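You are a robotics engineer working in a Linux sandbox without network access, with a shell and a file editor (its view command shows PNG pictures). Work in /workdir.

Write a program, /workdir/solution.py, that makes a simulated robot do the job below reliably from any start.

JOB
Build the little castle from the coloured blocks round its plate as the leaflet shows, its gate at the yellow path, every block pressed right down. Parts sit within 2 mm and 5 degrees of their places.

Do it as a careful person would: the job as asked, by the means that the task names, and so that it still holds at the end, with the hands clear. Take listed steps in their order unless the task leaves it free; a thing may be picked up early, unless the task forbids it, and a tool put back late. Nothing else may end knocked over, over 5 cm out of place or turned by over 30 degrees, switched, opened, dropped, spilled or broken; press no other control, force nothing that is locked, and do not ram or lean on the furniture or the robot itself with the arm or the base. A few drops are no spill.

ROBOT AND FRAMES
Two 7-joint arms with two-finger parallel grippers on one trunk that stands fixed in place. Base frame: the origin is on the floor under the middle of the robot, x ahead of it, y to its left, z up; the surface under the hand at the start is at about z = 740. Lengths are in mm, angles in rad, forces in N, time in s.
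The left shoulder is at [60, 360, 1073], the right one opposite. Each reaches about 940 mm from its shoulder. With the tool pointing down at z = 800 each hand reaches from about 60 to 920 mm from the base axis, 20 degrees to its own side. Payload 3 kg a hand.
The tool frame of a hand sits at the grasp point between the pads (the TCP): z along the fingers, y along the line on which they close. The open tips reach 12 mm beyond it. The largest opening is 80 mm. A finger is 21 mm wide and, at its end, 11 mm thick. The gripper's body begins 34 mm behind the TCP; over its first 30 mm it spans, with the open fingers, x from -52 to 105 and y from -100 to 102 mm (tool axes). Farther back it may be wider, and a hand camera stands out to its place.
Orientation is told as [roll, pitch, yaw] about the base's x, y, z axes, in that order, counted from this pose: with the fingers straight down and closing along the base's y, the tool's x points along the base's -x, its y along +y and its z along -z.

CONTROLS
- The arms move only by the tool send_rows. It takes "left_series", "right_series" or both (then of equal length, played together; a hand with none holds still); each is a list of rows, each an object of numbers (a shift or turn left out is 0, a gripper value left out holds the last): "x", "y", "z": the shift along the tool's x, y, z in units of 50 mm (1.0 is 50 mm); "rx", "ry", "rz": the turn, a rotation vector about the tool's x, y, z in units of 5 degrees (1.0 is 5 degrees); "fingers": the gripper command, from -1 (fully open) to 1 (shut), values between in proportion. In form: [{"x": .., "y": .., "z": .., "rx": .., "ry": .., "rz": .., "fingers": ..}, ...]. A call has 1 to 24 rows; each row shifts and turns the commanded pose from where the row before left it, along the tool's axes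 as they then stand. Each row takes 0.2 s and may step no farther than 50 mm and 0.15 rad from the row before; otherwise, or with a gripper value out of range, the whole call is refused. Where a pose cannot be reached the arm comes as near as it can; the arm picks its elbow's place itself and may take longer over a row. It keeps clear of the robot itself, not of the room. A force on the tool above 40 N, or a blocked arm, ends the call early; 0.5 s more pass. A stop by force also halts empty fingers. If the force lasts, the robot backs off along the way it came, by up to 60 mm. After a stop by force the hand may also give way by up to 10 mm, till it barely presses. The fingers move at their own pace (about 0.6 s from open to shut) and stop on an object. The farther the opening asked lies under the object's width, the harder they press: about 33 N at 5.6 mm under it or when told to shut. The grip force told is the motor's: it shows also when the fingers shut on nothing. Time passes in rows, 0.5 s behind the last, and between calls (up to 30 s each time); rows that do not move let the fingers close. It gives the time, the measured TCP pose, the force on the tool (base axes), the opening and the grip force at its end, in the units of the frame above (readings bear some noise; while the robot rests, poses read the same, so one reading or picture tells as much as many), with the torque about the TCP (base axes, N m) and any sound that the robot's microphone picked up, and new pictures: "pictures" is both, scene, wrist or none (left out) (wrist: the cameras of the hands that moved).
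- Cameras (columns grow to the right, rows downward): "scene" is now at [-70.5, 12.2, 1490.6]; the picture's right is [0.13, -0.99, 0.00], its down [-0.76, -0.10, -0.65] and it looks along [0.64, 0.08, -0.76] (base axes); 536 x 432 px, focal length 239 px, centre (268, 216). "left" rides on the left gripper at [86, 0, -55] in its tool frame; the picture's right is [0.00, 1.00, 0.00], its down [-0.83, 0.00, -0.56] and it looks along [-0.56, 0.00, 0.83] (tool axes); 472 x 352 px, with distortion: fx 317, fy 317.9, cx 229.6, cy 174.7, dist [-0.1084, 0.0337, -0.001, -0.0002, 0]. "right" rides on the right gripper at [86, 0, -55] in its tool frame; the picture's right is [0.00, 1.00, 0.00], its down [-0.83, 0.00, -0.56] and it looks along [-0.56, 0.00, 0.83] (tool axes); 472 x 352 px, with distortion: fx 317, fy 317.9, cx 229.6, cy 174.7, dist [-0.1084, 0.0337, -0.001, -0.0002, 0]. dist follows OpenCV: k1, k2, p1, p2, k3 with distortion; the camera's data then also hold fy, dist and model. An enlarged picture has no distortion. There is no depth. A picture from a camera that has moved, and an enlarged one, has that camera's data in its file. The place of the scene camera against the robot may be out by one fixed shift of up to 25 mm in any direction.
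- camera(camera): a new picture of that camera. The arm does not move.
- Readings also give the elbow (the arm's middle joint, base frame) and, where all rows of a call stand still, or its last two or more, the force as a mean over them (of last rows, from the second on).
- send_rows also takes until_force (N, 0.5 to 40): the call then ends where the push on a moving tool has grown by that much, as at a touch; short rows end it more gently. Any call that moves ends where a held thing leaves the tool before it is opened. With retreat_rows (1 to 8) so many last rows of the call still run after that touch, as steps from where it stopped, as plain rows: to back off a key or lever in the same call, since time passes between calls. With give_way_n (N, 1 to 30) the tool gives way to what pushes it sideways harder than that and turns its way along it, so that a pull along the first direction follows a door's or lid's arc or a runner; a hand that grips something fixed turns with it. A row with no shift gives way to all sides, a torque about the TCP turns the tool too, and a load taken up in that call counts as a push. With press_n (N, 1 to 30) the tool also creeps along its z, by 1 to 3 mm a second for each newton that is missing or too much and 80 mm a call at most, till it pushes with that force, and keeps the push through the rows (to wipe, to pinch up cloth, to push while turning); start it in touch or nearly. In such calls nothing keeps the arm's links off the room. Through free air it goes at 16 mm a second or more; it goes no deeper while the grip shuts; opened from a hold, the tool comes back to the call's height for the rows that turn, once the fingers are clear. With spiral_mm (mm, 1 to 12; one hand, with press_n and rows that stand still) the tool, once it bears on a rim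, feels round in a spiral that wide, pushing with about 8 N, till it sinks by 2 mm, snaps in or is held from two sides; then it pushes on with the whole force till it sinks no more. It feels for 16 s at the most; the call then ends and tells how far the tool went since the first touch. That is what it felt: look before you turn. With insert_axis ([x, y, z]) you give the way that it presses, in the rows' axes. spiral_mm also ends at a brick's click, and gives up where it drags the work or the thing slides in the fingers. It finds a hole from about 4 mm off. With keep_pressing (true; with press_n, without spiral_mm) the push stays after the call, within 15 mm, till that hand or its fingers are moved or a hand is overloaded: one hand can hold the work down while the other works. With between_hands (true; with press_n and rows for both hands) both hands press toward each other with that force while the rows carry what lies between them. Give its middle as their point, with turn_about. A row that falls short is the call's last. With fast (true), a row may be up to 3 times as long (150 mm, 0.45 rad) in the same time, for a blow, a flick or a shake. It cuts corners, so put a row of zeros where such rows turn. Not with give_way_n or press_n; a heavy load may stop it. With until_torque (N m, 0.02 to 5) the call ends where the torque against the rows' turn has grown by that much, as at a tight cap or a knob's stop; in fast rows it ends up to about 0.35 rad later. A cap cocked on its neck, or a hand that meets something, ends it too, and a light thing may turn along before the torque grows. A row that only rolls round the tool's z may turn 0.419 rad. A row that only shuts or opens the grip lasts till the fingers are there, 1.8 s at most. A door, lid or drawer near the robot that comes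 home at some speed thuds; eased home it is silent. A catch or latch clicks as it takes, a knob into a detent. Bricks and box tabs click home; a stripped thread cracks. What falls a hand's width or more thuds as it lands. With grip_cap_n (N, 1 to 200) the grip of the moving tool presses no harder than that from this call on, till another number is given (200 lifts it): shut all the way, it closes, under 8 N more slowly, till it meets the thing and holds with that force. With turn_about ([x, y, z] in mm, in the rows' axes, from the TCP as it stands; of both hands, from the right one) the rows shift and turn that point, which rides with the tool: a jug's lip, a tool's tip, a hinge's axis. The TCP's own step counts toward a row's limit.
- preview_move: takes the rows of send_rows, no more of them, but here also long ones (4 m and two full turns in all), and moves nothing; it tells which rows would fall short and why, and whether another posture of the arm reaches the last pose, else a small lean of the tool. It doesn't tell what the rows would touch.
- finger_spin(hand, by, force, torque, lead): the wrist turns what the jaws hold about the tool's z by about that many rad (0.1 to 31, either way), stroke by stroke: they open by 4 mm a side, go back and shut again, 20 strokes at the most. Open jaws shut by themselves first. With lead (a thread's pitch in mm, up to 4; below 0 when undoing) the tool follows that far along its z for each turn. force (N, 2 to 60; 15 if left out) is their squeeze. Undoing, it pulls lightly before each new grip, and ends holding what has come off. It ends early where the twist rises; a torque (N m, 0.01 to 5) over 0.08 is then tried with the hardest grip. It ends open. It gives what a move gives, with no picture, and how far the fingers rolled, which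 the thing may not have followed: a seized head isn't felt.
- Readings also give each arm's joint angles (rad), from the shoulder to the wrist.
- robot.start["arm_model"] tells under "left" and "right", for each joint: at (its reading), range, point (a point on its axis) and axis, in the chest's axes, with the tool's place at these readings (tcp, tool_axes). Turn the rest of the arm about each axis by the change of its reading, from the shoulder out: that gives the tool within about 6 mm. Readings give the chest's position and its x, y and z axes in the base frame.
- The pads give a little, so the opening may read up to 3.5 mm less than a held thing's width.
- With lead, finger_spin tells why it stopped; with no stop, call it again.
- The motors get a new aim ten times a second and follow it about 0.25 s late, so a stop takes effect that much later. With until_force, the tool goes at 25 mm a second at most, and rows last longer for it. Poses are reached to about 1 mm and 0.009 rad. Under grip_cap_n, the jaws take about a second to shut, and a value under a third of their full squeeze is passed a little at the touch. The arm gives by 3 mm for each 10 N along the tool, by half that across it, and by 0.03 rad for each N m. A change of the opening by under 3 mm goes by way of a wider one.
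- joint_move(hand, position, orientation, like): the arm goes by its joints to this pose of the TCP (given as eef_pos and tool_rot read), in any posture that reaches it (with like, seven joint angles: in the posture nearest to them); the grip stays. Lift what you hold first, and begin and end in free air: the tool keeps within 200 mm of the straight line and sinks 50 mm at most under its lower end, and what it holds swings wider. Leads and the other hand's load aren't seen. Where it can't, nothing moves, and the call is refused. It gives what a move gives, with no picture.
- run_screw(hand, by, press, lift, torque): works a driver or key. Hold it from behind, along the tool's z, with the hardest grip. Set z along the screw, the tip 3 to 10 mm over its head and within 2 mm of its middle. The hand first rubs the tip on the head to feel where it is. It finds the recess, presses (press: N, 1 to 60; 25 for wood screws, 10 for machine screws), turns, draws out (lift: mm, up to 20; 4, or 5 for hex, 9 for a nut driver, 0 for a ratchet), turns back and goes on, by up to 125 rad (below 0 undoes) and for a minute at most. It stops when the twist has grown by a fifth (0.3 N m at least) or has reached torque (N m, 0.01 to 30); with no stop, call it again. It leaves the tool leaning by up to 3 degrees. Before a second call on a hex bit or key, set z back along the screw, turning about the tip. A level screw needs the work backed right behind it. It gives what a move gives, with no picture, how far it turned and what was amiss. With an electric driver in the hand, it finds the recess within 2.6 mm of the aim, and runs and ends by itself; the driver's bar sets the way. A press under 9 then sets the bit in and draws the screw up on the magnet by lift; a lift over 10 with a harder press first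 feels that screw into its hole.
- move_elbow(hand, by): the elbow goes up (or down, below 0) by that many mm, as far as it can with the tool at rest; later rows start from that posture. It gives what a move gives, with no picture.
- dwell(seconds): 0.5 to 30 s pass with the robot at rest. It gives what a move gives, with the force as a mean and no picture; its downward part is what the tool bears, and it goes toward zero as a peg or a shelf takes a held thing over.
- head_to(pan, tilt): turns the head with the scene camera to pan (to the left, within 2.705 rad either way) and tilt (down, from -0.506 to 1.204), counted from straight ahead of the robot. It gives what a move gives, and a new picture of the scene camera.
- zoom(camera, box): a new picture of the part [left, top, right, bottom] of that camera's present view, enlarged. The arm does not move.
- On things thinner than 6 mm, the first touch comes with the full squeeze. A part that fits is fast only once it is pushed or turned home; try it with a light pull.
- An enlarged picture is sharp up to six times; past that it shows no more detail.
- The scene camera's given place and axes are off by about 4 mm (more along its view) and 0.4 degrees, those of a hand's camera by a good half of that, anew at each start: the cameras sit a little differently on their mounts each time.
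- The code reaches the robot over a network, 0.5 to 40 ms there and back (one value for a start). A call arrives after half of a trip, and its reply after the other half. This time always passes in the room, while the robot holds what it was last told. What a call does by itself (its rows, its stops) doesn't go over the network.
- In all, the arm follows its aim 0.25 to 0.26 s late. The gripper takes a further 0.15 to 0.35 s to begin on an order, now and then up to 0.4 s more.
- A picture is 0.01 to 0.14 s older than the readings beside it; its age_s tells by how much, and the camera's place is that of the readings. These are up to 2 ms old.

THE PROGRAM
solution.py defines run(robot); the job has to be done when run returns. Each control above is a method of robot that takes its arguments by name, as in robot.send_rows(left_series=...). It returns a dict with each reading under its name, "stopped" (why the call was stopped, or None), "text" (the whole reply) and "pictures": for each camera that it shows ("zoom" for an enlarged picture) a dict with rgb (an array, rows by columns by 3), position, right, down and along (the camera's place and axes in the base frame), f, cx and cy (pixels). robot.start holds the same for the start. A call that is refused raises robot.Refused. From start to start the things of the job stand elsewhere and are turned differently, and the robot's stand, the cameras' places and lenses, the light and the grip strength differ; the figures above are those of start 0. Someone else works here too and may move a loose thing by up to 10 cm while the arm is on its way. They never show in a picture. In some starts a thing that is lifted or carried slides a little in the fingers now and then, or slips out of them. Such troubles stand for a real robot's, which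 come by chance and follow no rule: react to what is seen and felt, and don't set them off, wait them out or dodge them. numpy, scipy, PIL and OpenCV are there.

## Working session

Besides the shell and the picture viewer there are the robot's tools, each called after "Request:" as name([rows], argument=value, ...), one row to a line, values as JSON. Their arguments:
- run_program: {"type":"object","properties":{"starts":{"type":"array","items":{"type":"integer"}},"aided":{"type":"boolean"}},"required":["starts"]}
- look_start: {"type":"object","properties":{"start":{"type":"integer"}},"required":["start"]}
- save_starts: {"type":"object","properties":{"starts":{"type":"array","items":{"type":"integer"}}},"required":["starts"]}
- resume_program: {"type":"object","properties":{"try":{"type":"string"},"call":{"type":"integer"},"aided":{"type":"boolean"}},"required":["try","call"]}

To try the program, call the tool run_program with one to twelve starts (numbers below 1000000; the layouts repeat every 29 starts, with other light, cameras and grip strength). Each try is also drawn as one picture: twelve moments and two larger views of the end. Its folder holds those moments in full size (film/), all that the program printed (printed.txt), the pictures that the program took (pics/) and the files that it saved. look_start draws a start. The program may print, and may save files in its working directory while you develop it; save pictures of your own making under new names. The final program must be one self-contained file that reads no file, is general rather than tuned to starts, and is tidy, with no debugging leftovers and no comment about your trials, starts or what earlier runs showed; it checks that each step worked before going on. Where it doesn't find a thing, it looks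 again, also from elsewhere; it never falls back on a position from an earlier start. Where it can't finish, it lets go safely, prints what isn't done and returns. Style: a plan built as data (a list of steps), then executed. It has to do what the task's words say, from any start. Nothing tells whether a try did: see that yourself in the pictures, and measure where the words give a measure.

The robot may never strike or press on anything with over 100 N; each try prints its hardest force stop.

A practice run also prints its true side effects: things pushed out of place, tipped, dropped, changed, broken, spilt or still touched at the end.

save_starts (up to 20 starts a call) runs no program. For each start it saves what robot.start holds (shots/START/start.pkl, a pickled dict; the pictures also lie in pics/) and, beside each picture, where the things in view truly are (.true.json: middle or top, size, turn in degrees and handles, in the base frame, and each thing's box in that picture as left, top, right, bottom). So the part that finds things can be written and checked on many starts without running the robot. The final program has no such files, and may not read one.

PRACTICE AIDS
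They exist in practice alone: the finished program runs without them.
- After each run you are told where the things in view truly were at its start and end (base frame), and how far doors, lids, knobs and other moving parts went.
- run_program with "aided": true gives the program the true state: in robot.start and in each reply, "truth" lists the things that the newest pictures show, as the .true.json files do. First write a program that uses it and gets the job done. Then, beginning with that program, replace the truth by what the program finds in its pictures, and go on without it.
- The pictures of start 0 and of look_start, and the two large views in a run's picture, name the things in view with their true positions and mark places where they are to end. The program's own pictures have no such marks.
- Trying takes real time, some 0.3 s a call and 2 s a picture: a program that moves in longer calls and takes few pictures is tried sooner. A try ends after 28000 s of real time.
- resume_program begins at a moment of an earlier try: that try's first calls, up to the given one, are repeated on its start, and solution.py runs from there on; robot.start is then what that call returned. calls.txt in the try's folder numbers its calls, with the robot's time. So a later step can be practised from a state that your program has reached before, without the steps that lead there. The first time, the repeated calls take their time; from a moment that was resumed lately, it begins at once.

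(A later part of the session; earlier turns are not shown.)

```bash
cd /workdir; cat src/e_build.py; cat src/dev.py
```

```text
# ---------------------------------------------------------------- choosing moves

# An arm takes a block with the tool at grasp (in the block's frame), its fingers this far open
# beforehand, and brings it to the pose goal.
Move = namedtuple("Move", "arm block grasp opening goal")


def kind(thing):
    return thing.colour, thing.studs


def symmetries(studs):
    return [spin((0, 0, quarter * np.pi / 2)) for quarter in (range(4) if studs == 1 else (0, 2))]


def width_across(block, grasp):
    return np.abs(grasp[:3, 1]) @ (2 * half_length(block.studs), WIDTH, HEIGHT)


def lean_of(tool):
    return np.arccos(np.clip(-tool[2, 2], -1, 1))


def crowding(arm, pose, gap, obstacles):
    """How tight the way straight down to a pose is; infinite if it is blocked or out of reach."""
    if not (arm.reaches(pose) and arm.reaches(lifted(pose, HOVER))):
        return np.inf
    gaps = np.min([obstacles.gaps(arm.spheres(lifted(pose, height), gap)) for height in (0, 15, 40)], 0)
    _, yaw, middle = arm.angles(pose)
    strain = max(np.linalg.norm(arm.wrist(pose) - arm.shoulder) - 660, 0) + 60 * max(abs(yaw - middle) - 2, 0)
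    return (np.maximum(14 - gaps, 0) ** 2).sum() + strain if gaps.min() > 2 else np.inf


def rate_grasp(site, arm, block, grasp, obstacles):
    """The cost of a grasp, and the opening of the fingers with which it is least."""
    grip = block.pose @ grasp
    openings = {min(width_across(block, grasp) + 2 * margin, OPEN) for margin in (4, 7, 12)}
    cost, opening = min((crowding(arm, grip, opening, obstacles), opening) for opening in openings)
    bumps = [apart(grip, bump) for bump in site.bumps]
    return cost + sum(500 for distance, angle in bumps if distance < 12 and angle < 0.25), opening


def direct_moves(site, block, seat, blocks):
    """The (cost, move) pairs that take an upright block straight to its seat among these blocks."""
    moves = []
    offsets = [offset for offset in (0, 8, -8, 16, -16, 30, -30) if abs(offset) < half_length(block.studs) - 14]
    for arm in site.arms if block.upright() else []:
        obstacles = site.obstacles(arm, blocks)
        for offset, symmetry in itertools.product(offsets, symmetries(block.studs)):
            grasp = symmetry @ frame((offset, 0, GRIP_HEIGHT), pointing_down(0, 0, 0))
            at_block, opening = rate_grasp(site, arm, block, grasp, obstacles)
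            for goal in [seat.pose @ other for other in symmetries(block.studs) if at_block < np.inf]:
                turning = abs(arm.angles(block.pose @ grasp)[1] - arm.angles(goal @ grasp)[1])
                cost = at_block + crowding(arm, goal @ grasp, WIDTH + 10, obstacles) + offset ** 2 / 3 + 5 * turning
                if cost < np.inf:
                    moves.append((cost, Move(arm, block, grasp, opening, goal)))
    return moves


def stays_handy(site, block, others):
    """Whether a block can go straight to the last seat of its kind when the castle has grown that far."""
    last = max(number for number, slot in enumerate(PLAN) if kind(slot) == kind(block))
    castle = [site.seat(slot) for slot in PLAN[len(site.built):last]]
    return bool(direct_moves(site, block, site.seat(PLAN[last]), castle + others + [block]))


def feasible(site, move):
    """Whether there is a clear way for a move that the arm can follow."""
    arm = move.arm
    grip, release = move.block.pose @ move.grasp, move.goal @ move.grasp
    there = site.route(arm, arm.aim, lifted(grip, HOVER), move.opening)
    onward = site.route(arm, lifted(grip, HOVER), lifted(release, HOVER), move.opening)
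    return there is not None and onward is not None and arm.can_follow(there + [grip] + onward + [release])


def cheapest(moves, count):
    return sorted((pair for pair in moves if pair[0] < np.inf), key=lambda pair: pair[0])[:count]


def first_feasible(site, moves):
    for _, move in cheapest(moves, 12):
        site.park([other for other in site.arms if other is not move.arm])
        if feasible(site, move):
            return move
    return None


@lru_cache(None)
def any_grasps(studs):
    """Grasps from all sides on each pair of faces that the fingers can span."""
    end = half_length(studs) - 12
    spots = {0: [(0, y, z) for y in (-8, 0, 8) for z in (8, 20, 32)] if studs <= 2 else [],
             1: [(x, 0, z) for x in (0, end, -end) for z in (8, 20, 32)],
             2: [(x, y, HEIGHT / 2) for x in stud_places(studs) for y in (-3, 3)]}
    grasps = []
    for axis, sign, angle in itertools.product(range(3), (1, -1), np.radians(np.arange(0, 360, 7.5))):
        closing = sign * np.eye(3)[axis]
        along = turn(closing * angle) @ np.eye(3)[axis - 1]
        rotation = np.c_[np.cross(closing, along), closing, along]
        grasps += [frame(spot - PAD_CENTRE * along, rotation) for spot in spots[axis]]
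    return grasps


def free_spots(site, others, near):
    """Places on the table with room around them, the best first."""
    plate = transform(site.plate, corners((-PLATE_HALF[0], -PLATE_HALF[1], 0), (*PLATE_HALF, 0)))[:, :2]
    hull = cv2.convexHull(np.vstack([plate, *site.ground]).astype(np.float32))
    grid = Map(hull.min((0, 1)), hull.max((0, 1)), 20.0)
    points = np.array([point for point in grid.points(TABLE_Z + 5).reshape(-1, 3)
                       if cv2.pointPolygonTest(hull, tuple(point[:2]), True) > 10])
    room = Boxes(site.fixtures()[1:] + [box for other in others for box in other.boxes()]).distance(points)
    merit = np.minimum(room, 85) - 0.06 * np.linalg.norm(points - near, axis=1)
    spots = []
    for point in points[room > 30][np.argsort(-merit[room > 30])]:
        if all(np.linalg.norm(point - spot) > 50 for spot in spots):
            spots.append(point)
    return spots[:14]


def set_downs(site, moves, rest, near, choosy):
    """Spot by spot, the (cost, move) pairs that complete moves of one arm and block by resting it there.

    If choosy, only so that an upright block stays handy.
    """
    arm, block = moves[0][1][:2]
    others = [other for other in site.loose if other is not block]
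    for spot in free_spots(site, others, near):
        options = []
        for yaw in np.radians(np.arange(0, 360, 30)):
            placed = block.at(level(*spot[:2], 0, yaw) @ rest)
            if site.obstacles(arm, others).distances(transform(placed.pose, block_points(block.studs)))[1:].min() < 15:
                continue
            obstacles = site.obstacles(arm, others + [placed])
            rated = [(cost + crowding(arm, placed.pose @ move.grasp, release_gap(block, move.grasp), obstacles),
                      move._replace(goal=placed.pose)) for cost, move in moves]
            rated = cheapest(rated, 12)
            if rated and not (choosy and placed.upright() and not stays_handy(site, placed, others)):
                options += rated
        if options:
            yield options


def release_gap(block, grasp):
    return min(width_across(block, grasp) + 12, OPEN)


def relay(site, block, rests):
    """A move that puts a block down on a free spot, resting in the first of these ways that can be had."""
    arms = sorted(site.arms, key=lambda arm: np.linalg.norm(block.centre() - arm.shoulder))
    for rest, arm in itertools.product(rests, arms):
        obstacles, moves = site.obstacles(arm), []
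        for grasp in any_grasps(block.studs):
            lean = max(lean_of(block.pose @ grasp), lean_of(rest @ grasp))
            if lean < 1.1:
                cost, opening = rate_grasp(site, arm, block, grasp, obstacles)
                cost += 60 * lean ** 2 + np.linalg.norm(grasp[:3, 3] - (0, 0, COURSE / 2))
                moves.append((cost, Move(arm, block, grasp, opening, None)))
        moves = cheapest(moves, 20)
        for options in set_downs(site, moves, rest, block.centre(), True) if moves else []:
            move = first_feasible(site, options)
            if move:
                return move
    return None


def rescue(site):
    """A move that takes a block away from where the growing castle would hem it in, if there is need."""
    plate = Boxes(site.fixtures()[1:2])
    for block in site.loose:
        if plate.distance(block.centre()[None])[0] < 110 and block.upright() and not stays_handy(site, block, []):
            move = relay(site, block, resting(block.studs)[:1])
            if move:
                return move
    return None


def choose_move(site, seat):
    """The next move toward filling a seat, and whether it is the one that fills it."""
    blocks = [block for block in site.loose if kind(block) == kind(seat)]
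    if not blocks:
        raise Mishap("no such block is to be seen")
    side = np.sign(round(transform(inverse(site.plate), seat.centre())[1])) * site.plate[:3, 1]
    move = first_feasible(site, [(cost - side @ block.centre(), move) for block in blocks
                                 for cost, move in direct_moves(site, block, seat, site.loose)])
    if move:
        return move, True
    blocks.sort(key=lambda block: (not block.upright(), -side @ block.centre()))
    for block in blocks + [other for block in blocks for other in site.neighbours(block)]:
        move = relay(site, block, resting(block.studs)[:1 if block.upright() else None])
        if move:
            return move, False
    raise Mishap("the hands can't get at the block")


# ---------------------------------------------------------------- making moves

def let_go(arm, opening, height=HOVER):
    arm.fingers(opening)
    arm.load = None
    arm.move(lifted(arm.aim, height))


def pick(site, move):
    arm, block = move.arm, move.block
    site.travel(arm, lifted(block.pose @ move.grasp, HOVER), move.opening)
    site.confirm(block, arm.look())
    grip = block.pose @ move.grasp
    arm.move(lifted(grip, 50))
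    arm.trim(lifted(grip, 50), 1.0)
    if arm.feel(DOWN, [(50, 5)], 6):
        site.bumps.append(grip)
        let_go(arm, move.opening)
        raise Mishap("the fingers met something on their way down")
    arm.fingers(0)
    if not -3.5 < arm.gap - width_across(block, move.grasp) < 1.5:
        let_go(arm, move.opening)
        raise Mishap("the fingers did not close on the block")
    site.loose.remove(block)
    arm.load = block.at(frame((inverse(arm.tool) @ grip)[:3, 3] * (1, 0, 1)) @ inverse(move.grasp))
    arm.move(lifted(arm.aim, HOVER))


def measure_load(arm):
    """Find how the block sits in the fingers. Gives whether that worked."""
    load = fit_held(arm.load, arm.look())
    arm.load = load or arm.load
    return load is not None


def put_down(site, arm, goal):
    """Set the load on the table."""
    site.travel(arm, lifted(goal @ inverse(arm.load.pose), HOVER))
    measure_load(arm)
    arm.move(lifted(goal @ inverse(arm.load.pose), 50))
    if not arm.feel(DOWN, [(42, 5), (20, 1.25)], 4):
        raise Mishap("the table is not where it should be")
    placed = arm.load.at(goal)
    as_planned = apart(arm.tool @ arm.load.pose, goal)[0] < 6
    let_go(arm, min(arm.gap + 12, OPEN))
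    site.loose.append(placed)
    if not as_planned:
        raise Mishap("the block came down on something")


def shy_of_neighbours(site, seat):
    """A small shift that takes a block clear of those that it will touch in its course."""
    shift = np.zeros(3)
    points = transform(seat.pose, block_points(seat.studs))
    for other in site.built:
        body = Boxes(other.boxes()[:1])
        for way in np.vstack([site.plate[:3, :2].T, -site.plate[:3, :2].T]):
            beside = abs(other.pose[2, 3] - seat.pose[2, 3]) < 5 and body.distance(points).min() < 2
            shift += 3.5 * way * (beside and body.distance(points + 3.5 * way).min() > 3.5)
    return shift


def press_on(site, arm, seat):
    """Press the load onto the studs of its seat, trying a little to either end if it rides on them."""
    site.travel(arm, lifted(seat.pose @ inverse(arm.load.pose), HOVER))
    shy = frame(shy_of_neighbours(site, seat))
    for offset in (0, 0, 2.5, -2.5):
        if not measure_load(arm):
            raise Mishap("the block is not in the fingers as it should be")
        seated = seat.pose @ inverse(arm.load.pose) @ frame((offset, 0, 0))
        arm.move(lifted(shy @ seated, 62))
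        if not arm.feel(DOWN, [(37, 5)], 6):
            arm.trim(lifted(seated, 25), 0.5)
            arm.feel(DOWN, [(21, 2.6), (17, 1.25)], PRESS_FORCE)
        if 6 < arm.tool[2, 3] - seated[2, 3] < 14:
            arm.feel(DOWN, [(24, 1.25)], FIRM_FORCE)
        height = arm.tool[2, 3] - seated[2, 3]
        if height < 9:
            return
        arm.move(lifted(arm.aim, HOVER - height))
    raise Mishap("the block does not go onto its studs")


def tamp(arm, seat):
    """Press on a block's end studs with the shut fingers, and check by their height that it is right down."""
    tools = [seat.pose @ symmetry @ frame((0, 0, HEIGHT + FINGER_REACH), pointing_down(0, 0, 0))
             for symmetry in symmetries(seat.studs)]
    tool = min(tools, key=lambda pose: apart(pose, arm.aim)[1])
    for force in (PRESS_FORCE + 6, FIRM_FORCE):
        heights = []
        for place in sorted(set(stud_places(seat.studs)[[0, -1]])):
            top = frame(place * seat.pose[:3, 0]) @ tool
            arm.move(lifted(top, 14), 0)
            arm.feel(DOWN, [(9, 3), (20, 1.25)], force)
            heights.append(arm.tool[2, 3] - top[2, 3])
            arm.move(lifted(top, 20))
        if max(heights) < 1:
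            break
    arm.move(lifted(tool, 45), WIDTH + 10)
    if np.abs(heights).max() > 1.8:
        raise Mishap("the block does not sit right down in its place")
    return heights


def carry_out(site, move, final):
    pick(site, move)
    if final:
        seat = move.block.at(move.goal)
        press_on(site, move.arm, seat)
        let_go(move.arm, WIDTH + 10, 60)
        tamp(move.arm, seat)
        site.built.append(seat)
    else:
        put_down(site, move.arm, move.goal)


def free_hand(site, arm):
    """Back a hand off, and set down whatever it still holds."""
    if arm.tool[2, 3] < arm.rest[2, 3] - 50:
        arm.send(arm.way(arm.aim, lifted(arm.aim, 40), 10, 1))
    if arm.load is not None and arm.gap < WIDTH - 8:
        arm.load = None
    if arm.load is not None:
        moves = [(0, Move(arm, arm.load, inverse(arm.load.pose), arm.gap, None))]
        for rest in resting(arm.load.studs):
            for options in set_downs(site, moves, rest, arm.tool[:3, 3], False):
                return put_down(site, arm, cheapest(options, 1)[0][1].goal)
        raise Mishap("there is no place to set the block down")


def prepare(site):
    """See to it that the hands are free and that the table is known."""
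    if not site.surveyed:
        for arm in site.arms:
            free_hand(site, arm)
        if not site.calibrated:
            site.find_plate()
        site.survey()
    site.park([arm for arm in site.arms if arm.twisted()])


def fill(site, slot):
    """Fill a slot, with whatever moves that takes."""
    for _ in range(ATTEMPTS):
        try:
            prepare(site)
            move = rescue(site)
            move, final = (move, False) if move else choose_move(site, site.seat(slot))
            carry_out(site, move, final)
            if final:
                return True
        except (Mishap, site.robot.Refused) as error:
            print("Step %d, %s: %s." % (slot.step, describe(slot), error))
            site.surveyed = False
    return False


def describe(slot):
    return "%s %d-stud block" % (COLOURS[slot.colour], slot.studs)


def clear_hands(site):
    for arm in site.arms:
        try:
            free_hand(site, arm)
            site.park([arm])
        except (Mishap, site.robot.Refused) as error:
            print("The %s hand is not at its rest: %s." % (arm.name, error))


def run(robot):
    site = Site(robot)
    for slot in PLAN:
        if not fill(site, slot):
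            break
    clear_hands(site)
    for slot in PLAN[len(site.built):]:
        print("Not done: step %d, %s." % (slot.step, describe(slot)))


# ======== DEV HARNESS ========
import pickle, time, traceback, sys
np.set_printoptions(precision=2, suppress=True, linewidth=200)
LOG = []
import builtins
TXT = []
def print(*a, **k):
    line = " ".join(map(str, a)); TXT.append(line)
    if line.startswith(("DONE", "Traceback", "The", "SUMMARY")): builtins.print(line)

class Recorder:
    def __init__(self, robot):
        self._r = robot; self.start = robot.start; self.Refused = robot.Refused; self.n = 0; self.seen = []; self.truth = robot.start.get("truth"); self.last = robot.start
        LOG.append(("start", {}, robot.start))
    def __getattr__(self, name):
        f = getattr(self._r, name)
        def call(**kw):
            self.n += 1
            try:
                r = f(**kw)
            except self.Refused as e:
                print("   #%d %s REFUSED %s" % (self.n, name, e)); LOG.append((name, kw, str(e))); raise
            LOG.append((name, kw, r))
            if r.get("truth"): self.truth = r["truth"]; self.seen += [t for t in r["truth"] if t not in self.seen]
            if name == "joint_move": print("   #%d joint_move %s -> %s %s" % (self.n, kw["hand"], r[kw["hand"] + "_joint angles"], r["stopped"]))
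            if name == "preview_move" and "fall short" in r["text"]: print("   #%d preview: %s" % (self.n, r["text"][:400]))
            if name == "send_rows":
                self.last = r
                h = "left" if "left_series" in kw else "right"
                odd = r["stopped"] or "out of reach" in r["text"] or "sound" in r["text"].lower() or "heard" in r["text"].lower()
                opts = {k: v for k, v in kw.items() if not k.endswith("_series")}
                if odd or opts or VERBOSE:
                    print("   #%d t=%.1f %s %d rows %s -> %s %s F=%s gap %.1f elbow z %.0f | %s" % (self.n, r["t"], h, len(kw[h + "_series"]), opts or "", np.array(r[h + "_eef_pos"]), np.round(r[h + "_tool_rot"], 3).tolist(), np.array(r[h + "_force"]), r[h + "_finger_gap"], r[h + "_elbow"][2], (r["stopped"] or "").replace("the force on the tool changed by as much as was asked; the commanded pose now lies on the row's line, as far along as the tool got", "touch")))
                    extra = [l for l in r["text"].split("\n") if not l.startswith(("t:", "left_", "right_", "chest", "head"))]
                    extra = [l for l in extra if "joints allow" not in l and l != r["stopped"]]
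                    if odd and extra: print("      text:", " / ".join(extra)[:400])
            return r
        return call
VERBOSE = False
REC = None

def bs(b):
    return "%s%d c=%s yaw %.1f%s" % (COLOURS[b.colour], b.studs, b.centre().round(1), np.degrees(heading(b.pose)), "" if b.upright() else " NOT UPRIGHT z=%s" % b.pose[:3, 2])

def vs_truth(b):
    t = REC.truth
    if not t: return ""
    things = t["things"] if isinstance(t, dict) else t
    things = [x for x in things if "centre" in x]
    if not things: return ""
    x = min(things, key=lambda x: np.linalg.norm(np.array(x["centre"]) - b.centre()))
    per = 90 if b.studs == 1 else 180
    return " | truth %s d=%s dyaw %.1f tilt %s" % (x["name"][:5], (b.centre() - x["centre"]).round(1), (np.degrees(heading(b.pose)) - x.get("yaw", 0) + per / 2) % per - per / 2, x.get("tilt"))

def hook(owner, name, after=None, before=None):
    g = globals()
    f = g[name] if owner is None else getattr(owner, name)
    def w(*a, **k):
        t0 = time.process_time()
        if before: before(*a, **k)
        try:
            r = f(*a, **k)
        except Mishap as e:
            print("  !! #%d %s: %s" % (REC.n, name, e)); raise
        if after: after(r, time.process_time() - t0, *a, **k)
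        return r
    if owner is None: g[name] = w
    else: setattr(owner, name, w)

def _cal(r, dt, albums, plate):
    print("calibrate %.1fs views %s plate %s yaw %.2f (rough %s %.1f)" % (dt, [len(a) for a in albums], r[0][:3, 3], np.degrees(heading(r[0])), plate[:3, 3], np.degrees(heading(plate))))
    for m in r[1]:
        d = inverse(NOMINAL_MOUNT) @ m; print("   mount", d[:3, 3], np.degrees(turn_vector(d[:3, :3])))
hook(None, "calibrate", _cal)
def _sur(r, dt, site):
    print("#%d survey %.1fs: %d loose, leaflet %s yaw %.1f" % (REC.n, dt, len(site.loose), site.leaflet[:3, 3], np.degrees(heading(site.leaflet))))
    for b in site.loose: print("     ", bs(b))
def _sur2(r, dt, site):
    _sur(r, dt, site)
    for t in REC.seen:
        if "stud" in t["name"] and not any(np.linalg.norm(b.centre() - t["centre"]) < 4 and b.upright() for b in site.loose + site.built): print("      TRUE ODD", t)
hook(Site, "survey", _sur2, lambda site: REC.seen.clear())
_old = {}
hook(Site, "confirm", lambda r, dt, site, b, p: print("  #%d confirm %s moved %s%s" % (REC.n, bs(b), (b.centre() - _old["c"]).round(1), vs_truth(b))), lambda site, b, p: _old.update(c=b.centre()))
def _mv(r, dt, site, seat):
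    m = r[0]
    print(" #%d move %.1fs %s %s %s grasp %s lean %.0f open %.0f -> %s" % (REC.n, dt, "FINAL" if r[1] else "RELAY", m.arm.name, bs(m.block), m.grasp[:3, 3], np.degrees(np.arccos(np.clip(-(m.block.pose @ m.grasp)[2, 2], -1, 1))), m.opening, bs(m.block.at(m.goal))))
hook(None, "choose_move", _mv)
def _ml(r, dt, arm):
    d = arm.load.pose @ inverse(_old["l"])
    print("  #%d load %s shift %s pitch %.1f%s" % (REC.n, r, d[:3, 3], np.degrees(turn_vector(d[:3, :3])[1]), vs_truth(arm.load.at(arm.tool @ arm.load.pose))))
hook(None, "measure_load", _ml, lambda arm: _old.update(l=arm.load.pose))
hook(None, "fill", None, lambda site, slot: print("== #%d t=%.0f" % (REC.n, REC.last["t"]), slot))
hook(None, "tamp", lambda r, dt, *a: print("  #%d tamp %s" % (REC.n, np.round(r, 1))))
for _n in ("pick", "press_on", "put_down"): hook(None, _n)
def _rs(m, dt, site):
    if m or dt > 5: print(" #%d rescue %.1fs %s" % (REC.n, dt, m and "%s %s grasp %s lean %.0f open %.0f -> %s" % (m.arm.name, bs(m.block), m.grasp[:3, 3], np.degrees(lean_of(m.block.pose @ m.grasp)), m.opening, bs(m.block.at(m.goal)))))
hook(None, "rescue", _rs)
def _lg(arm, *a):
    if arm.load is not None: print("  #%d release %s" % (REC.n, bs(arm.load.at(arm.tool @ arm.load.pose))))
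hook(None, "let_go", None, _lg)

_run = run
def run(robot):
    global REC
    REC = Recorder(robot)
    t0 = time.time()
    try:
        _run(REC)
    except Exception:
        print(traceback.format_exc())
    print("SUMMARY mishaps %d, not done %d" % (sum(l.startswith("Step") for l in TXT), sum(l.startswith("Not") for l in TXT)))
    print("DONE calls %d sim %.0f s real %.0f s cpu %.0f s" % (REC.n, REC.last["t"], time.time() - t0, time.process_time()))
    if type(robot).__name__ != "Offline":
        open("dev.txt", "w").write("\n".join(TXT) + "\n")
        def strip(r):
            return r if isinstance(r, str) else {**r, "pictures": {k: {a: b for a, b in v.items() if a != "rgb"} for k, v in (r.get("pictures") or {}).items()}}
        pickle.dump([(n, kw, strip(r)) for n, kw, r in LOG], open("log.pkl", "wb"))
```

```bash
cd /workdir; ls runs | tail -30; cat src/probe.py; ls tmp
```

```text
005_start0
006_start0
007_start0
008_start0
009_start0
010_start0
011_start0
012_start11
013_start0
014_start0
014_start11
014_start15
014_start19
014_start3
014_start4
015_start0
015_start11
016_start0
016_start1
016_start10
016_start11
016_start12
016_start15
016_start17
016_start18
016_start2
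016_start3
016_start5
016_start8
017_start2

def _run(robot):
    arm = Arm(robot, "left")
    top = np.array([450.9, 55.7, 967.0])
    R = pointing_down(0, 0, 0)
    arm.move(frame((450, 300, 1060), R), 40)
    out = []
    for sy in (0, -30, -55, -85, -105, -118):
        xs = [-75, -66, -58, -50, -42, -34, 34, 42, 50, 58, 66, 80, 100, 118]
        if sy <= -85: xs = [-66, -58, -50, -42, -30, 0, 30, 42, 50, 58, 66, 80]
        if sy == -118: xs = [-30, 0, 30]
        row = []
        for sx in xs:
            at = lambda z: frame((top[0] + sx, top[1] - sy, top[2] + z), R)
            if abs(arm.aim[0, 3] - at(0)[0, 3]) > 25 or abs(arm.aim[1, 3] - at(0)[1, 3]) > 5:
                arm.move(frame((arm.aim[0, 3], arm.aim[1, 3], top[2] + 25), R)); arm.move(at(25))
            arm.move(at(-26))
            hit = arm.feel(DOWN, [(56, 2.4)], 2.5)
            p = transform(inverse(arm.tool), top)
            row.append("%d:%s" % (sx, "%.0f" % p[2] if hit else "-"))
            arm.move(at(-26))
        print("SUMMARY y", sy, " ".join(row))
    arm.move(lifted(arm.aim, 100))
col.py
fit1.py
fit2.py
fit3.py
geo.py
leaf.py
m.png
m2.png
off.py
p1.txt
p2.txt
pix.pkl
plan.py
plate0.pkl
src_v1
t1.py
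t10.py
t2.py
t3.py
t4.py
t5.py
t6.py
t7.py
t8.py
t9.py
v.txt
```

View /workdir/start0/pics/000_scene.png

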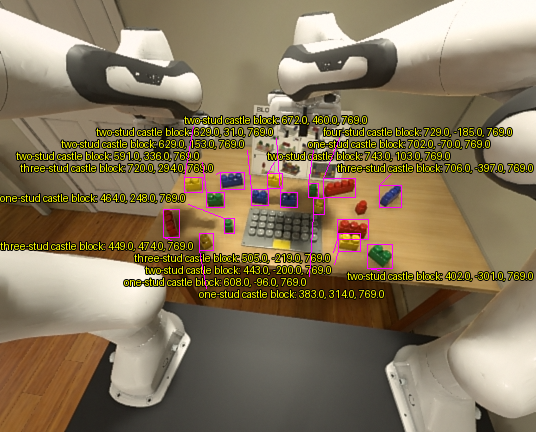

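```bash
cd /workdir/tmp; cat t10.py; cat off.py; cat ../runs/017_start2/dev.txt | head -60; ls ../runs/017_start2 ../runs/017_start2/film
```

```text
from off import *
N={'one':1,'two':2,'three':3,'four':4}
for run,ns in (('016_start3',(101,)),('016_start8',(410,437,464,491)),('016_start10',(471,498,524,553)),('016_start18',(550,)),('015_start11',(333,639))):
    log=pickle.load(open(f'/workdir/runs/{run}/log.pkl','rb'))
    for n in ns:
        while not (log[n][0]=='send_rows' and log[n][2]['stopped']): n+=1
        name,kw,r=log[n]; h='left' if 'left_series' in kw else 'right'
        tool=frame(r[h+'_eef_pos'],pointing_down(*r[h+'_tool_rot']))
        seen=[]
        for _,_,q in log[max(n-60,0):n][::-1]:
            if isinstance(q,dict):
                for t in q.get('truth') or []:
                    if all(np.linalg.norm(np.subtract(t['centre'],u['centre']))>20 for u in seen): seen.append(t)
        print(run,n,h,'tool',tool[:3,3],np.degrees(r[h+'_tool_rot']),'F',r[h+'_force'],'T',r[h+'_ft_torque'],'gap',r[h+'_finger_gap'],np.array(r[h+'_joint angles']))
        sp=hand_spheres(round(r[h+'_finger_gap']))
        out=[]
        for t in seen:
            b=Block(0,N[t['name'].split('-')[0]],level(*t['centre'][:2],t['centre'][2]-29,np.radians(t['yaw'])))
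            rel=b.at(inverse(tool)@b.pose); g=Boxes(rel.boxes()).gaps(sp).min()
            out.append((g,b.studs,t['centre'],[transform(rel.pose,(x,0,58)).round() for x in stud_places(b.studs)]))
        for o in sorted(out,key=lambda o:o[0])[:3]: print('      gap %.1f'%o[0],*o[1:])
"""offline helpers: load a run's log"""
import sys, pickle, glob, time; sys.path.insert(0,'/workdir')
import solution as S
from solution import *
from PIL import Image
class FakeArm: pass
def load(run):
    d=glob.glob(f'/workdir/runs/{run}' if isinstance(run,str) else f'/workdir/runs/{run:03d}_*')[0]
    log=pickle.load(open(d+'/log.pkl','rb'))
    files={}
    for f in sorted(glob.glob(d+'/pics/*.png'),key=lambda f:int(f.split('/')[-1].split('_')[0])): files.setdefault(f.split('_')[-1][:-4],[]).append(f)
    for name,kw,r in log:
        if isinstance(r,str): continue
        for k,v in r['pictures'].items():
            v['file']=files[k].pop(0); v['rgb']=np.array(Image.open(v['file']).convert('RGB'))
    return log
def shots(log, mounts=None):
    """[(n, name, data, tool, gap, truth)]"""
    out=[]; last=log[0][2]
    for n,(name,kw,r) in enumerate(log):
        if isinstance(r,str): continue
        if 'left_eef_pos' in r and name!='preview_move': last=r
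        if name=='camera' and kw['camera']!='scene':
            h=kw['camera']
            out.append((n,h,r['pictures'][h],frame(last[h+'_eef_pos'],pointing_down(*last[h+'_tool_rot'])),last[h+'_finger_gap'],r.get('truth')))
    return out
def pic(s, mounts):
    a=FakeArm(); a.tool=s[3]; a.gap=s[4]; a.mount=mounts[s[1]]
    p=Picture(s[2],a); p.n=s[0]; p.hand=s[1]; p.truth=s[5]; p.gap=s[4]
    return p
def calib(log):
    sh=shots(log); nom={'left':NOMINAL_MOUNT,'right':NOMINAL_MOUNT}
    p0=pic(sh[0],nom)
    sc=[r for nm,kw,r in log if nm=='head_to'][-1]
    rough=spot_plate(Picture(sc['pictures']['scene']),(200,-700),(950,700))
    pl=spot_plate(p0,rough[:2,3]-260,rough[:2,3]+260)
    al=[[pic(s,nom) for s in sh[1:9] if s[1]==h] for h in ('left','right')]
    pl,m=S.calibrate.__closure__[2].cell_contents(al,pl) if False else raw('calibrate')(al,pl)
    return pl,dict(zip(('left','right'),m))
def raw(name):
    f=getattr(S,name)
    while getattr(f,'__closure__',None):
        c=[x.cell_contents for x in f.__closure__ if callable(x.cell_contents) and getattr(x.cell_contents,'__name__','')==name]
        if not c: break
        f=c[0]
    return f
PAL=np.array([(150,120,90),(200,200,200),(255,0,0),(0,200,0),(0,0,255),(255,255,0),(0,0,0)],np.uint8)
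def draw(p, blocks=(), scale=1, labels=False):
    im=PAL[p.labels] if labels else p.rgb.clip(0,255).astype(np.uint8)
    im=cv2.resize(im,None,fx=scale,fy=scale,interpolation=cv2.INTER_NEAREST if labels else cv2.INTER_CUBIC)
    for b in blocks:
        sh,pose=(b.shape,b.pose) if hasattr(b,'shape') else b
        _,px,_=p.outline(sh,inverse(p.camera)@pose)
        for u,v in (px+0.5)*scale:
            if 0<=u<im.shape[1] and 0<=v<im.shape[0]: cv2.circle(im,(int(u),int(v)),1 if scale>1 else 0,(255,0,255),-1)
    cv2.putText(im,str(getattr(p,'n','')),(4,16),0,0.6,(255,255,255),2)
    return im
def mosaic(ims, cols, path='/workdir/tmp/m.png'):
    h=max(i.shape[0] for i in ims); w=max(i.shape[1] for i in ims)
    rows=-(-len(ims)//cols); out=np.zeros((rows*h,cols*w,3),np.uint8)
    for k,i in enumerate(ims): out[k//cols*h:k//cols*h+i.shape[0],k%cols*w:k%cols*w+i.shape[1]]=i
    Image.fromarray(out).save(path)
import json
def files(run):
    """shots from the picture files alone (camera's own pose)"""
    out=[]
    for f in sorted(glob.glob(f'/workdir/runs/{run}/pics/*.png')):
        n,h=f.split('/')[-1][:-4].split('_')
        if int(n)==0 or h not in('left','right'): continue
        d=json.load(open(f[:-3]+'json')); d['rgb']=np.array(Image.open(f).convert('RGB'))
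        R=np.c_[d['right'],d['down'],d['along']]; u,_,vt=np.linalg.svd(R)
        out.append((int(n),h,d,frame(d['position'],u@vt)@inverse(NOMINAL_MOUNT),80,None))
    return out
def calib_files(sh, xy):
    nom={'left':NOMINAL_MOUNT,'right':NOMINAL_MOUNT}
    al=[[pic(s,nom) for s in sh[1:9] if s[1]==h] for h in ('left','right')]
    pl,m=raw('calibrate')(al,level(*xy,749,0))
    return pl,dict(zip(('left','right'),m))
PLATES={0:(488,40),3:(488,-160),4:(588,-60),11:(588,-60),15:(588,-10),19:(588,-110)}
import builtins; print=builtins.print
   #5 t=917.2 left 24 rows {'until_force': 2.5} -> [375.8  55.9 885.7] [0.0, 0.0, -0.001] F=[0.7 0.7 0.4] gap 40.0 elbow z 1390 | 
   #8 t=924.6 left 24 rows {'until_force': 2.5} -> [383.7  55.4 886.2] [0.0, 0.0, -0.001] F=[ 0.6 -0.4  0.7] gap 40.0 elbow z 1386 | 
   #11 t=932.0 left 24 rows {'until_force': 2.5} -> [391.4  55.9 886. ] [0.0, 0.002, -0.001] F=[ 0.4 -0.3 -0.4] gap 40.0 elbow z 1384 | 
   #14 t=939.4 left 24 rows {'until_force': 2.5} -> [400.4  55.4 888.2] [0.0, 0.0, -0.001] F=[ 0.8 -0.2 -0.3] gap 40.0 elbow z 1383 | 
   #17 t=946.8 left 24 rows {'until_force': 2.5} -> [408.5  55.7 888.4] [0.0, 0.0, -0.001] F=[ 0.4 -0.4  0.9] gap 40.0 elbow z 1381 | 
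   #20 t=952.9 left 24 rows {'until_force': 2.5} -> [416.7  55.  909.6] [-0.002, 0.0, -0.001] F=[-0.7  0.7  1.4] gap 40.0 elbow z 1384 | stopped in row 17 (left hand): touch
   #25 t=961.4 left 24 rows {'until_force': 2.5} -> [484.4  56.2 909.2] [-0.003, 0.002, -0.002] F=[-1.1  0.7  0.8] gap 40.0 elbow z 1368 | stopped in row 16 (left hand): touch
   #28 t=967.0 left 24 rows {'until_force': 2.5} -> [492.9  55.9 909.7] [0.005, 0.0, -0.002] F=[0.  0.  1.3] gap 40.0 elbow z 1363 | stopped in row 15 (left hand): touch
   #31 t=974.5 left 24 rows {'until_force': 2.5} -> [500.4  55.  886.9] [-0.002, 0.0, 0.005] F=[-0.5  0.1  0.2] gap 40.0 elbow z 1356 | 
   #34 t=981.9 left 24 rows {'until_force': 2.5} -> [509.6  56.  887. ] [0.0, 0.0, 0.005] F=[-0.5 -0.8 -0.3] gap 40.0 elbow z 1352 | 
   #37 t=989.3 left 24 rows {'until_force': 2.5} -> [517.   55.9 887.7] [0.0, 0.0, 0.005] F=[ 0.2 -0.3 -0.9] gap 40.0 elbow z 1351 | 
   #40 t=996.7 left 24 rows {'until_force': 2.5} -> [531.1  55.7 889.2] [0.0, 0.0, 0.005] F=[-0.4 -0.1 -0.3] gap 40.0 elbow z 1347 | 
   #43 t=1004.1 left 24 rows {'until_force': 2.5} -> [551.   56.4 889.1] [-0.002, 0.0, 0.005] F=[-0.6 -0.4  0.6] gap 40.0 elbow z 1337 | 
   #46 t=1011.5 left 24 rows {'until_force': 2.5} -> [569.1  56.3 890.2] [-0.002, 0.0, 0.005] F=[ 0.1 -0.2 -0.4] gap 40.0 elbow z 1331 | 
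SUMMARY y 0 -75:- -66:- -58:- -50:- -42:- -34:-57 34:-58 42:-57 50:- 58:- 66:- 80:- 100:- 118:-
   #51 t=1022.4 left 24 rows {'until_force': 2.5} -> [376.3  85.  890.9] [0.0, 0.0, 0.005] F=[ 1.   0.6 -0.2] gap 40.0 elbow z 1392 | 
   #54 t=1029.9 left 24 rows {'until_force': 2.5} -> [383.1  85.4 886.6] [-0.001, 0.0, -0.004] F=[-0.4  0.2  0.3] gap 40.0 elbow z 1388 | 
   #57 t=1037.3 left 24 rows {'until_force': 2.5} -> [391.   85.2 886.2] [0.0, 0.0, -0.004] F=[-0.6 -0.3  1.2] gap 40.0 elbow z 1389 | 
   #60 t=1044.7 left 24 rows {'until_force': 2.5} -> [399.8  85.4 888.2] [0.0, 0.0, -0.004] F=[-0.6  0.1 -0.4] gap 40.0 elbow z 1389 | 
   #63 t=1052.1 left 24 rows {'until_force': 2.5} -> [407.5  85.9 888.2] [0.0, 0.0, -0.004] F=[-0.1  0.2  0.1] gap 40.0 elbow z 1385 | 
   #66 t=1059.5 left 24 rows {'until_force': 2.5} -> [416.   85.6 889.5] [0.0, 0.0, -0.004] F=[-0.9  0.  -0.9] gap 40.0 elbow z 1383 | 
   #71 t=1069.6 left 24 rows {'until_force': 2.5} -> [484.6  86.8 884.5] [0.0, 0.0, -0.004] F=[-0.4 -0.3 -0.5] gap 40.0 elbow z 1369 | 
   #74 t=1077.0 left 24 rows {'until_force': 2.5} -> [493.6  86.4 886.4] [-0.001, 0.0, -0.004] F=[ 0.3 -0.1  0.3] gap 40.0 elbow z 1363 | 
   #77 t=1084.4 left 24 rows {'until_force': 2.5} -> [501.4  87.3 886.7] [0.003, -0.003, 0.002] F=[ 0.8 -0.8  0.8] gap 40.0 elbow z 1365 | 
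   #80 t=1091.8 left 24 rows {'until_force': 2.5} -> [508.9  87.1 887.7] [0.003, -0.003, 0.002] F=[-0.6 -0.9  0.5] gap 40.0 elbow z 1362 | 
   #83 t=1099.3 left 24 rows {'until_force': 2.5} -> [517.6  87.1 888.3] [0.003, -0.003, 0.002] F=[-0.5  0.  -0.3] gap 40.0 elbow z 1358 | 
   #86 t=1106.7 left 24 rows {'until_force': 2.5} -> [530.7  86.7 888.8] [0.003, -0.003, 0.002] F=[ 0.4 -0.4  0.2] gap 40.0 elbow z 1354 | 
   #89 t=1114.1 left 24 rows {'until_force': 2.5} -> [551.   87.1 889.6] [0.003, -0.002, 0.002] F=[-0.2 -0.7  0.3] gap 40.0 elbow z 1343 | 
   #92 t=1121.5 left 24 rows {'until_force': 2.5} -> [568.6  85.8 884.5] [0.003, -0.003, 0.002] F=[-0.2  0.2  0. ] gap 40.0 elbow z 1337 | 
SUMMARY y -30 -75:- -66:- -58:- -50:- -42:- -34:- 34:- 42:- 50:- 58:- 66:- 80:- 100:- 118:-
   #97 t=1132.4 left 24 rows {'until_force': 2.5} -> [375.5 110.6 885. ] [0.002, 0.002, 0.002] F=[ 0.  -0.1 -0.2] gap 40.0 elbow z 1394 | 
   #100 t=1139.8 left 24 rows {'until_force': 2.5} -> [384.2 110.1 886.7] [0.002, 0.002, 0.002] F=[-0.1 -0.2  0. ] gap 40.0 elbow z 1392 | 
   #103 t=1147.2 left 24 rows {'until_force': 2.5} -> [392.2 110.4 887.2] [0.002, 0.002, 0.002] F=[-1.1 -0.3 -0.1] gap 40.0 elbow z 1393 | 
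   #106 t=1154.7 left 24 rows {'until_force': 2.5} -> [400.6 111.1 887.5] [0.002, 0.002, 0.002] F=[ 0.8 -0.4  1.2] gap 40.0 elbow z 1390 | 
   #109 t=1162.1 left 24 rows {'until_force': 2.5} -> [408.8 110.3 888.9] [0.002, 0.002, 0.002] F=[-0.5  0.5  0.4] gap 40.0 elbow z 1390 | 
   #112 t=1169.5 left 24 rows {'until_force': 2.5} -> [416.4 111.  889.3] [0.002, 0.002, 0.002] F=[-0.8 -0.1  1.4] gap 40.0 elbow z 1388 | 
   #117 t=1179.6 left 24 rows {'until_force': 2.5} -> [484.4 111.  884.9] [0.002, 0.002, 0.002] F=[ 0.7 -0.6  0.5] gap 40.0 elbow z 1371 | 
   #120 t=1187.0 left 24 rows {'until_force': 2.5} -> [492.9 111.1 886.4] [0.002, 0.002, 0.002] F=[ 0.3 -0.6  0.2] gap 40.0 elbow z 1371 | 
   #123 t=1194.4 left 24 rows {'until_force': 2.5} -> [500.2 111.1 886.6] [0.002, 0.002, 0.002] F=[-0.3  0.6 -0.1] gap 40.0 elbow z 1366 | 
   #126 t=1201.8 left 24 rows {'until_force': 2.5} -> [507.9 110.3 887.6] [0.002, 0.002, 0.002] F=[ 0.9 -0.5  0.5] gap 40.0 elbow z 1364 | 
   #129 t=1209.3 left 24 rows {'until_force': 2.5} -> [516.8 110.7 887.6] [0.002, 0.002, 0.002] F=[0.  1.1 0. ] gap 40.0 elbow z 1361 | 
   #132 t=1216.7 left 24 rows {'until_force': 2.5} -> [530.3 111.2 888.7] [0.002, 0.002, 0.002] F=[ 0.2  0.5 -0.2] gap 40.0 elbow z 1353 | 
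   #135 t=1224.1 left 24 rows {'until_force': 2.5} -> [550.2 110.6 889.2] [0.002, 0.002, 0.002] F=[ 0.3 -0.9  0.4] gap 40.0 elbow z 1349 | 
   #138 t=1231.5 left 24 rows {'until_force': 2.5} -> [568.4 109.9 890.1] [0.002, 0.002, 0.002] F=[-0.8 -0.6  0.5] gap 40.0 elbow z 1343 | 
SUMMARY y -55 -75:- -66:- -58:- -50:- -42:- -34:- 34:- 42:- 50:- 58:- 66:- 80:- 100:- 118:-
   #143 t=1242.4 left 24 rows {'until_force': 2.5} -> [384.2 141.2 891.4] [0.002, 0.002, 0.002] F=[-0.5  0.4  1.2] gap 40.0 elbow z 1394 | 
   #146 t=1249.8 left 24 rows {'until_force': 2.5} -> [394.1 139.8 887.7] [0.002, 0.0, -0.007] F=[-0.6  0.   0. ] gap 40.0 elbow z 1392 | 
   #149 t=1257.2 left 24 rows {'until_force': 2.5} -> [402.  139.  888.4] [0.002, 0.0, -0.007] F=[ 0.1 -0.4  0.1] gap 40.0 elbow z 1394 | 
   #152 t=1264.7 left 24 rows {'until_force': 2.5} -> [409.8 139.2 889.2] [0.002, 0.0, -0.007] F=[-0.6 -0.3  0.5] gap 40.0 elbow z 1393 | 
   #155 t=1272.1 left 24 rows {'until_force': 2.5} -> [421.6 139.6 889.5] [0.002, 0.002, -0.007] F=[-0.3  0.1 -0.7] gap 40.0 elbow z 1391 | 
   #160 t=1281.8 left 24 rows {'until_force': 2.5} -> [451.5 139.6 885.2] [-0.007, 0.002, 0.002] F=[-1.2 -0.5 -0.1] gap 40.0 elbow z 1384 | 
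   #165 t=1291.5 left 24 rows {'until_force': 2.5} -> [481.3 139.6 885.8] [-0.007, 0.002, 0.0] F=[-0.1 -0.1  1. ] gap 40.0 elbow z 1373 | 
   #168 t=1298.9 left 24 rows {'until_force': 2.5} -> [492.9 139.9 885.9] [-0.007, 0.0, 0.002] F=[ 0.6  0.7 -0.8] gap 40.0 elbow z 1371 | 
   #171 t=1306.3 left 24 rows {'until_force': 2.5} -> [500.4 139.3 887.1] [-0.007, 0.002, 0.0] F=[ 0.1 -0.2 -0.4] gap 40.0 elbow z 1369 | 
   #174 t=1313.7 left 24 rows {'until_force': 2.5} -> [509.3 139.6 888.6] [-0.007, 0.0, 0.0] F=[-0.5 -0.2 -0.5] gap 40.0 elbow z 1370 | 
   #177 t=1321.1 left 24 rows {'until_force': 2.5} -> [517.1 139.5 889.4] [-0.007, 0.0, 0.0] F=[0.2 0.1 0.1] gap 40.0 elbow z 1366 | 
   #180 t=1328.6 left 24 rows {'until_force': 2.5} -> [531.4 139.3 889.9] [-0.007, 0.0, 0.0] F=[-0.5 -0.4  0. ] gap 40.0 elbow z 1362 | 
SUMMARY y -85 -66:- -58:- -50:- -42:- -30:- 0:- 30:- 42:- 50:- 58:- 66:- 80:-
   #185 t=1339.0 left 24 rows {'until_force': 2.5} -> [385.  160.1 886.2] [0.002, 0.0, 0.0] F=[-0.5  0.9  0. ] gap 40.0 elbow z 1394 | 
   #188 t=1346.5 left 24 rows {'until_force': 2.5} -> [392.9 160.1 885.5] [0.002, 0.0, 0.0] F=[ 0.  -0.9 -0.3] gap 40.0 elbow z 1394 | 
../runs/017_start2:
calls.txt
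dev.txt
film
film.png
log.pkl
printed.txt
solution.py

../runs/017_start2/film:
00_0s.png
01_42s.png
02_93s.png
03_154s.png
04_245s.png
05_337s.png
06_529s.png
07_730s.png
08_904s.png
09_1060s.png
10_1308s.png
11_1458s.png
```

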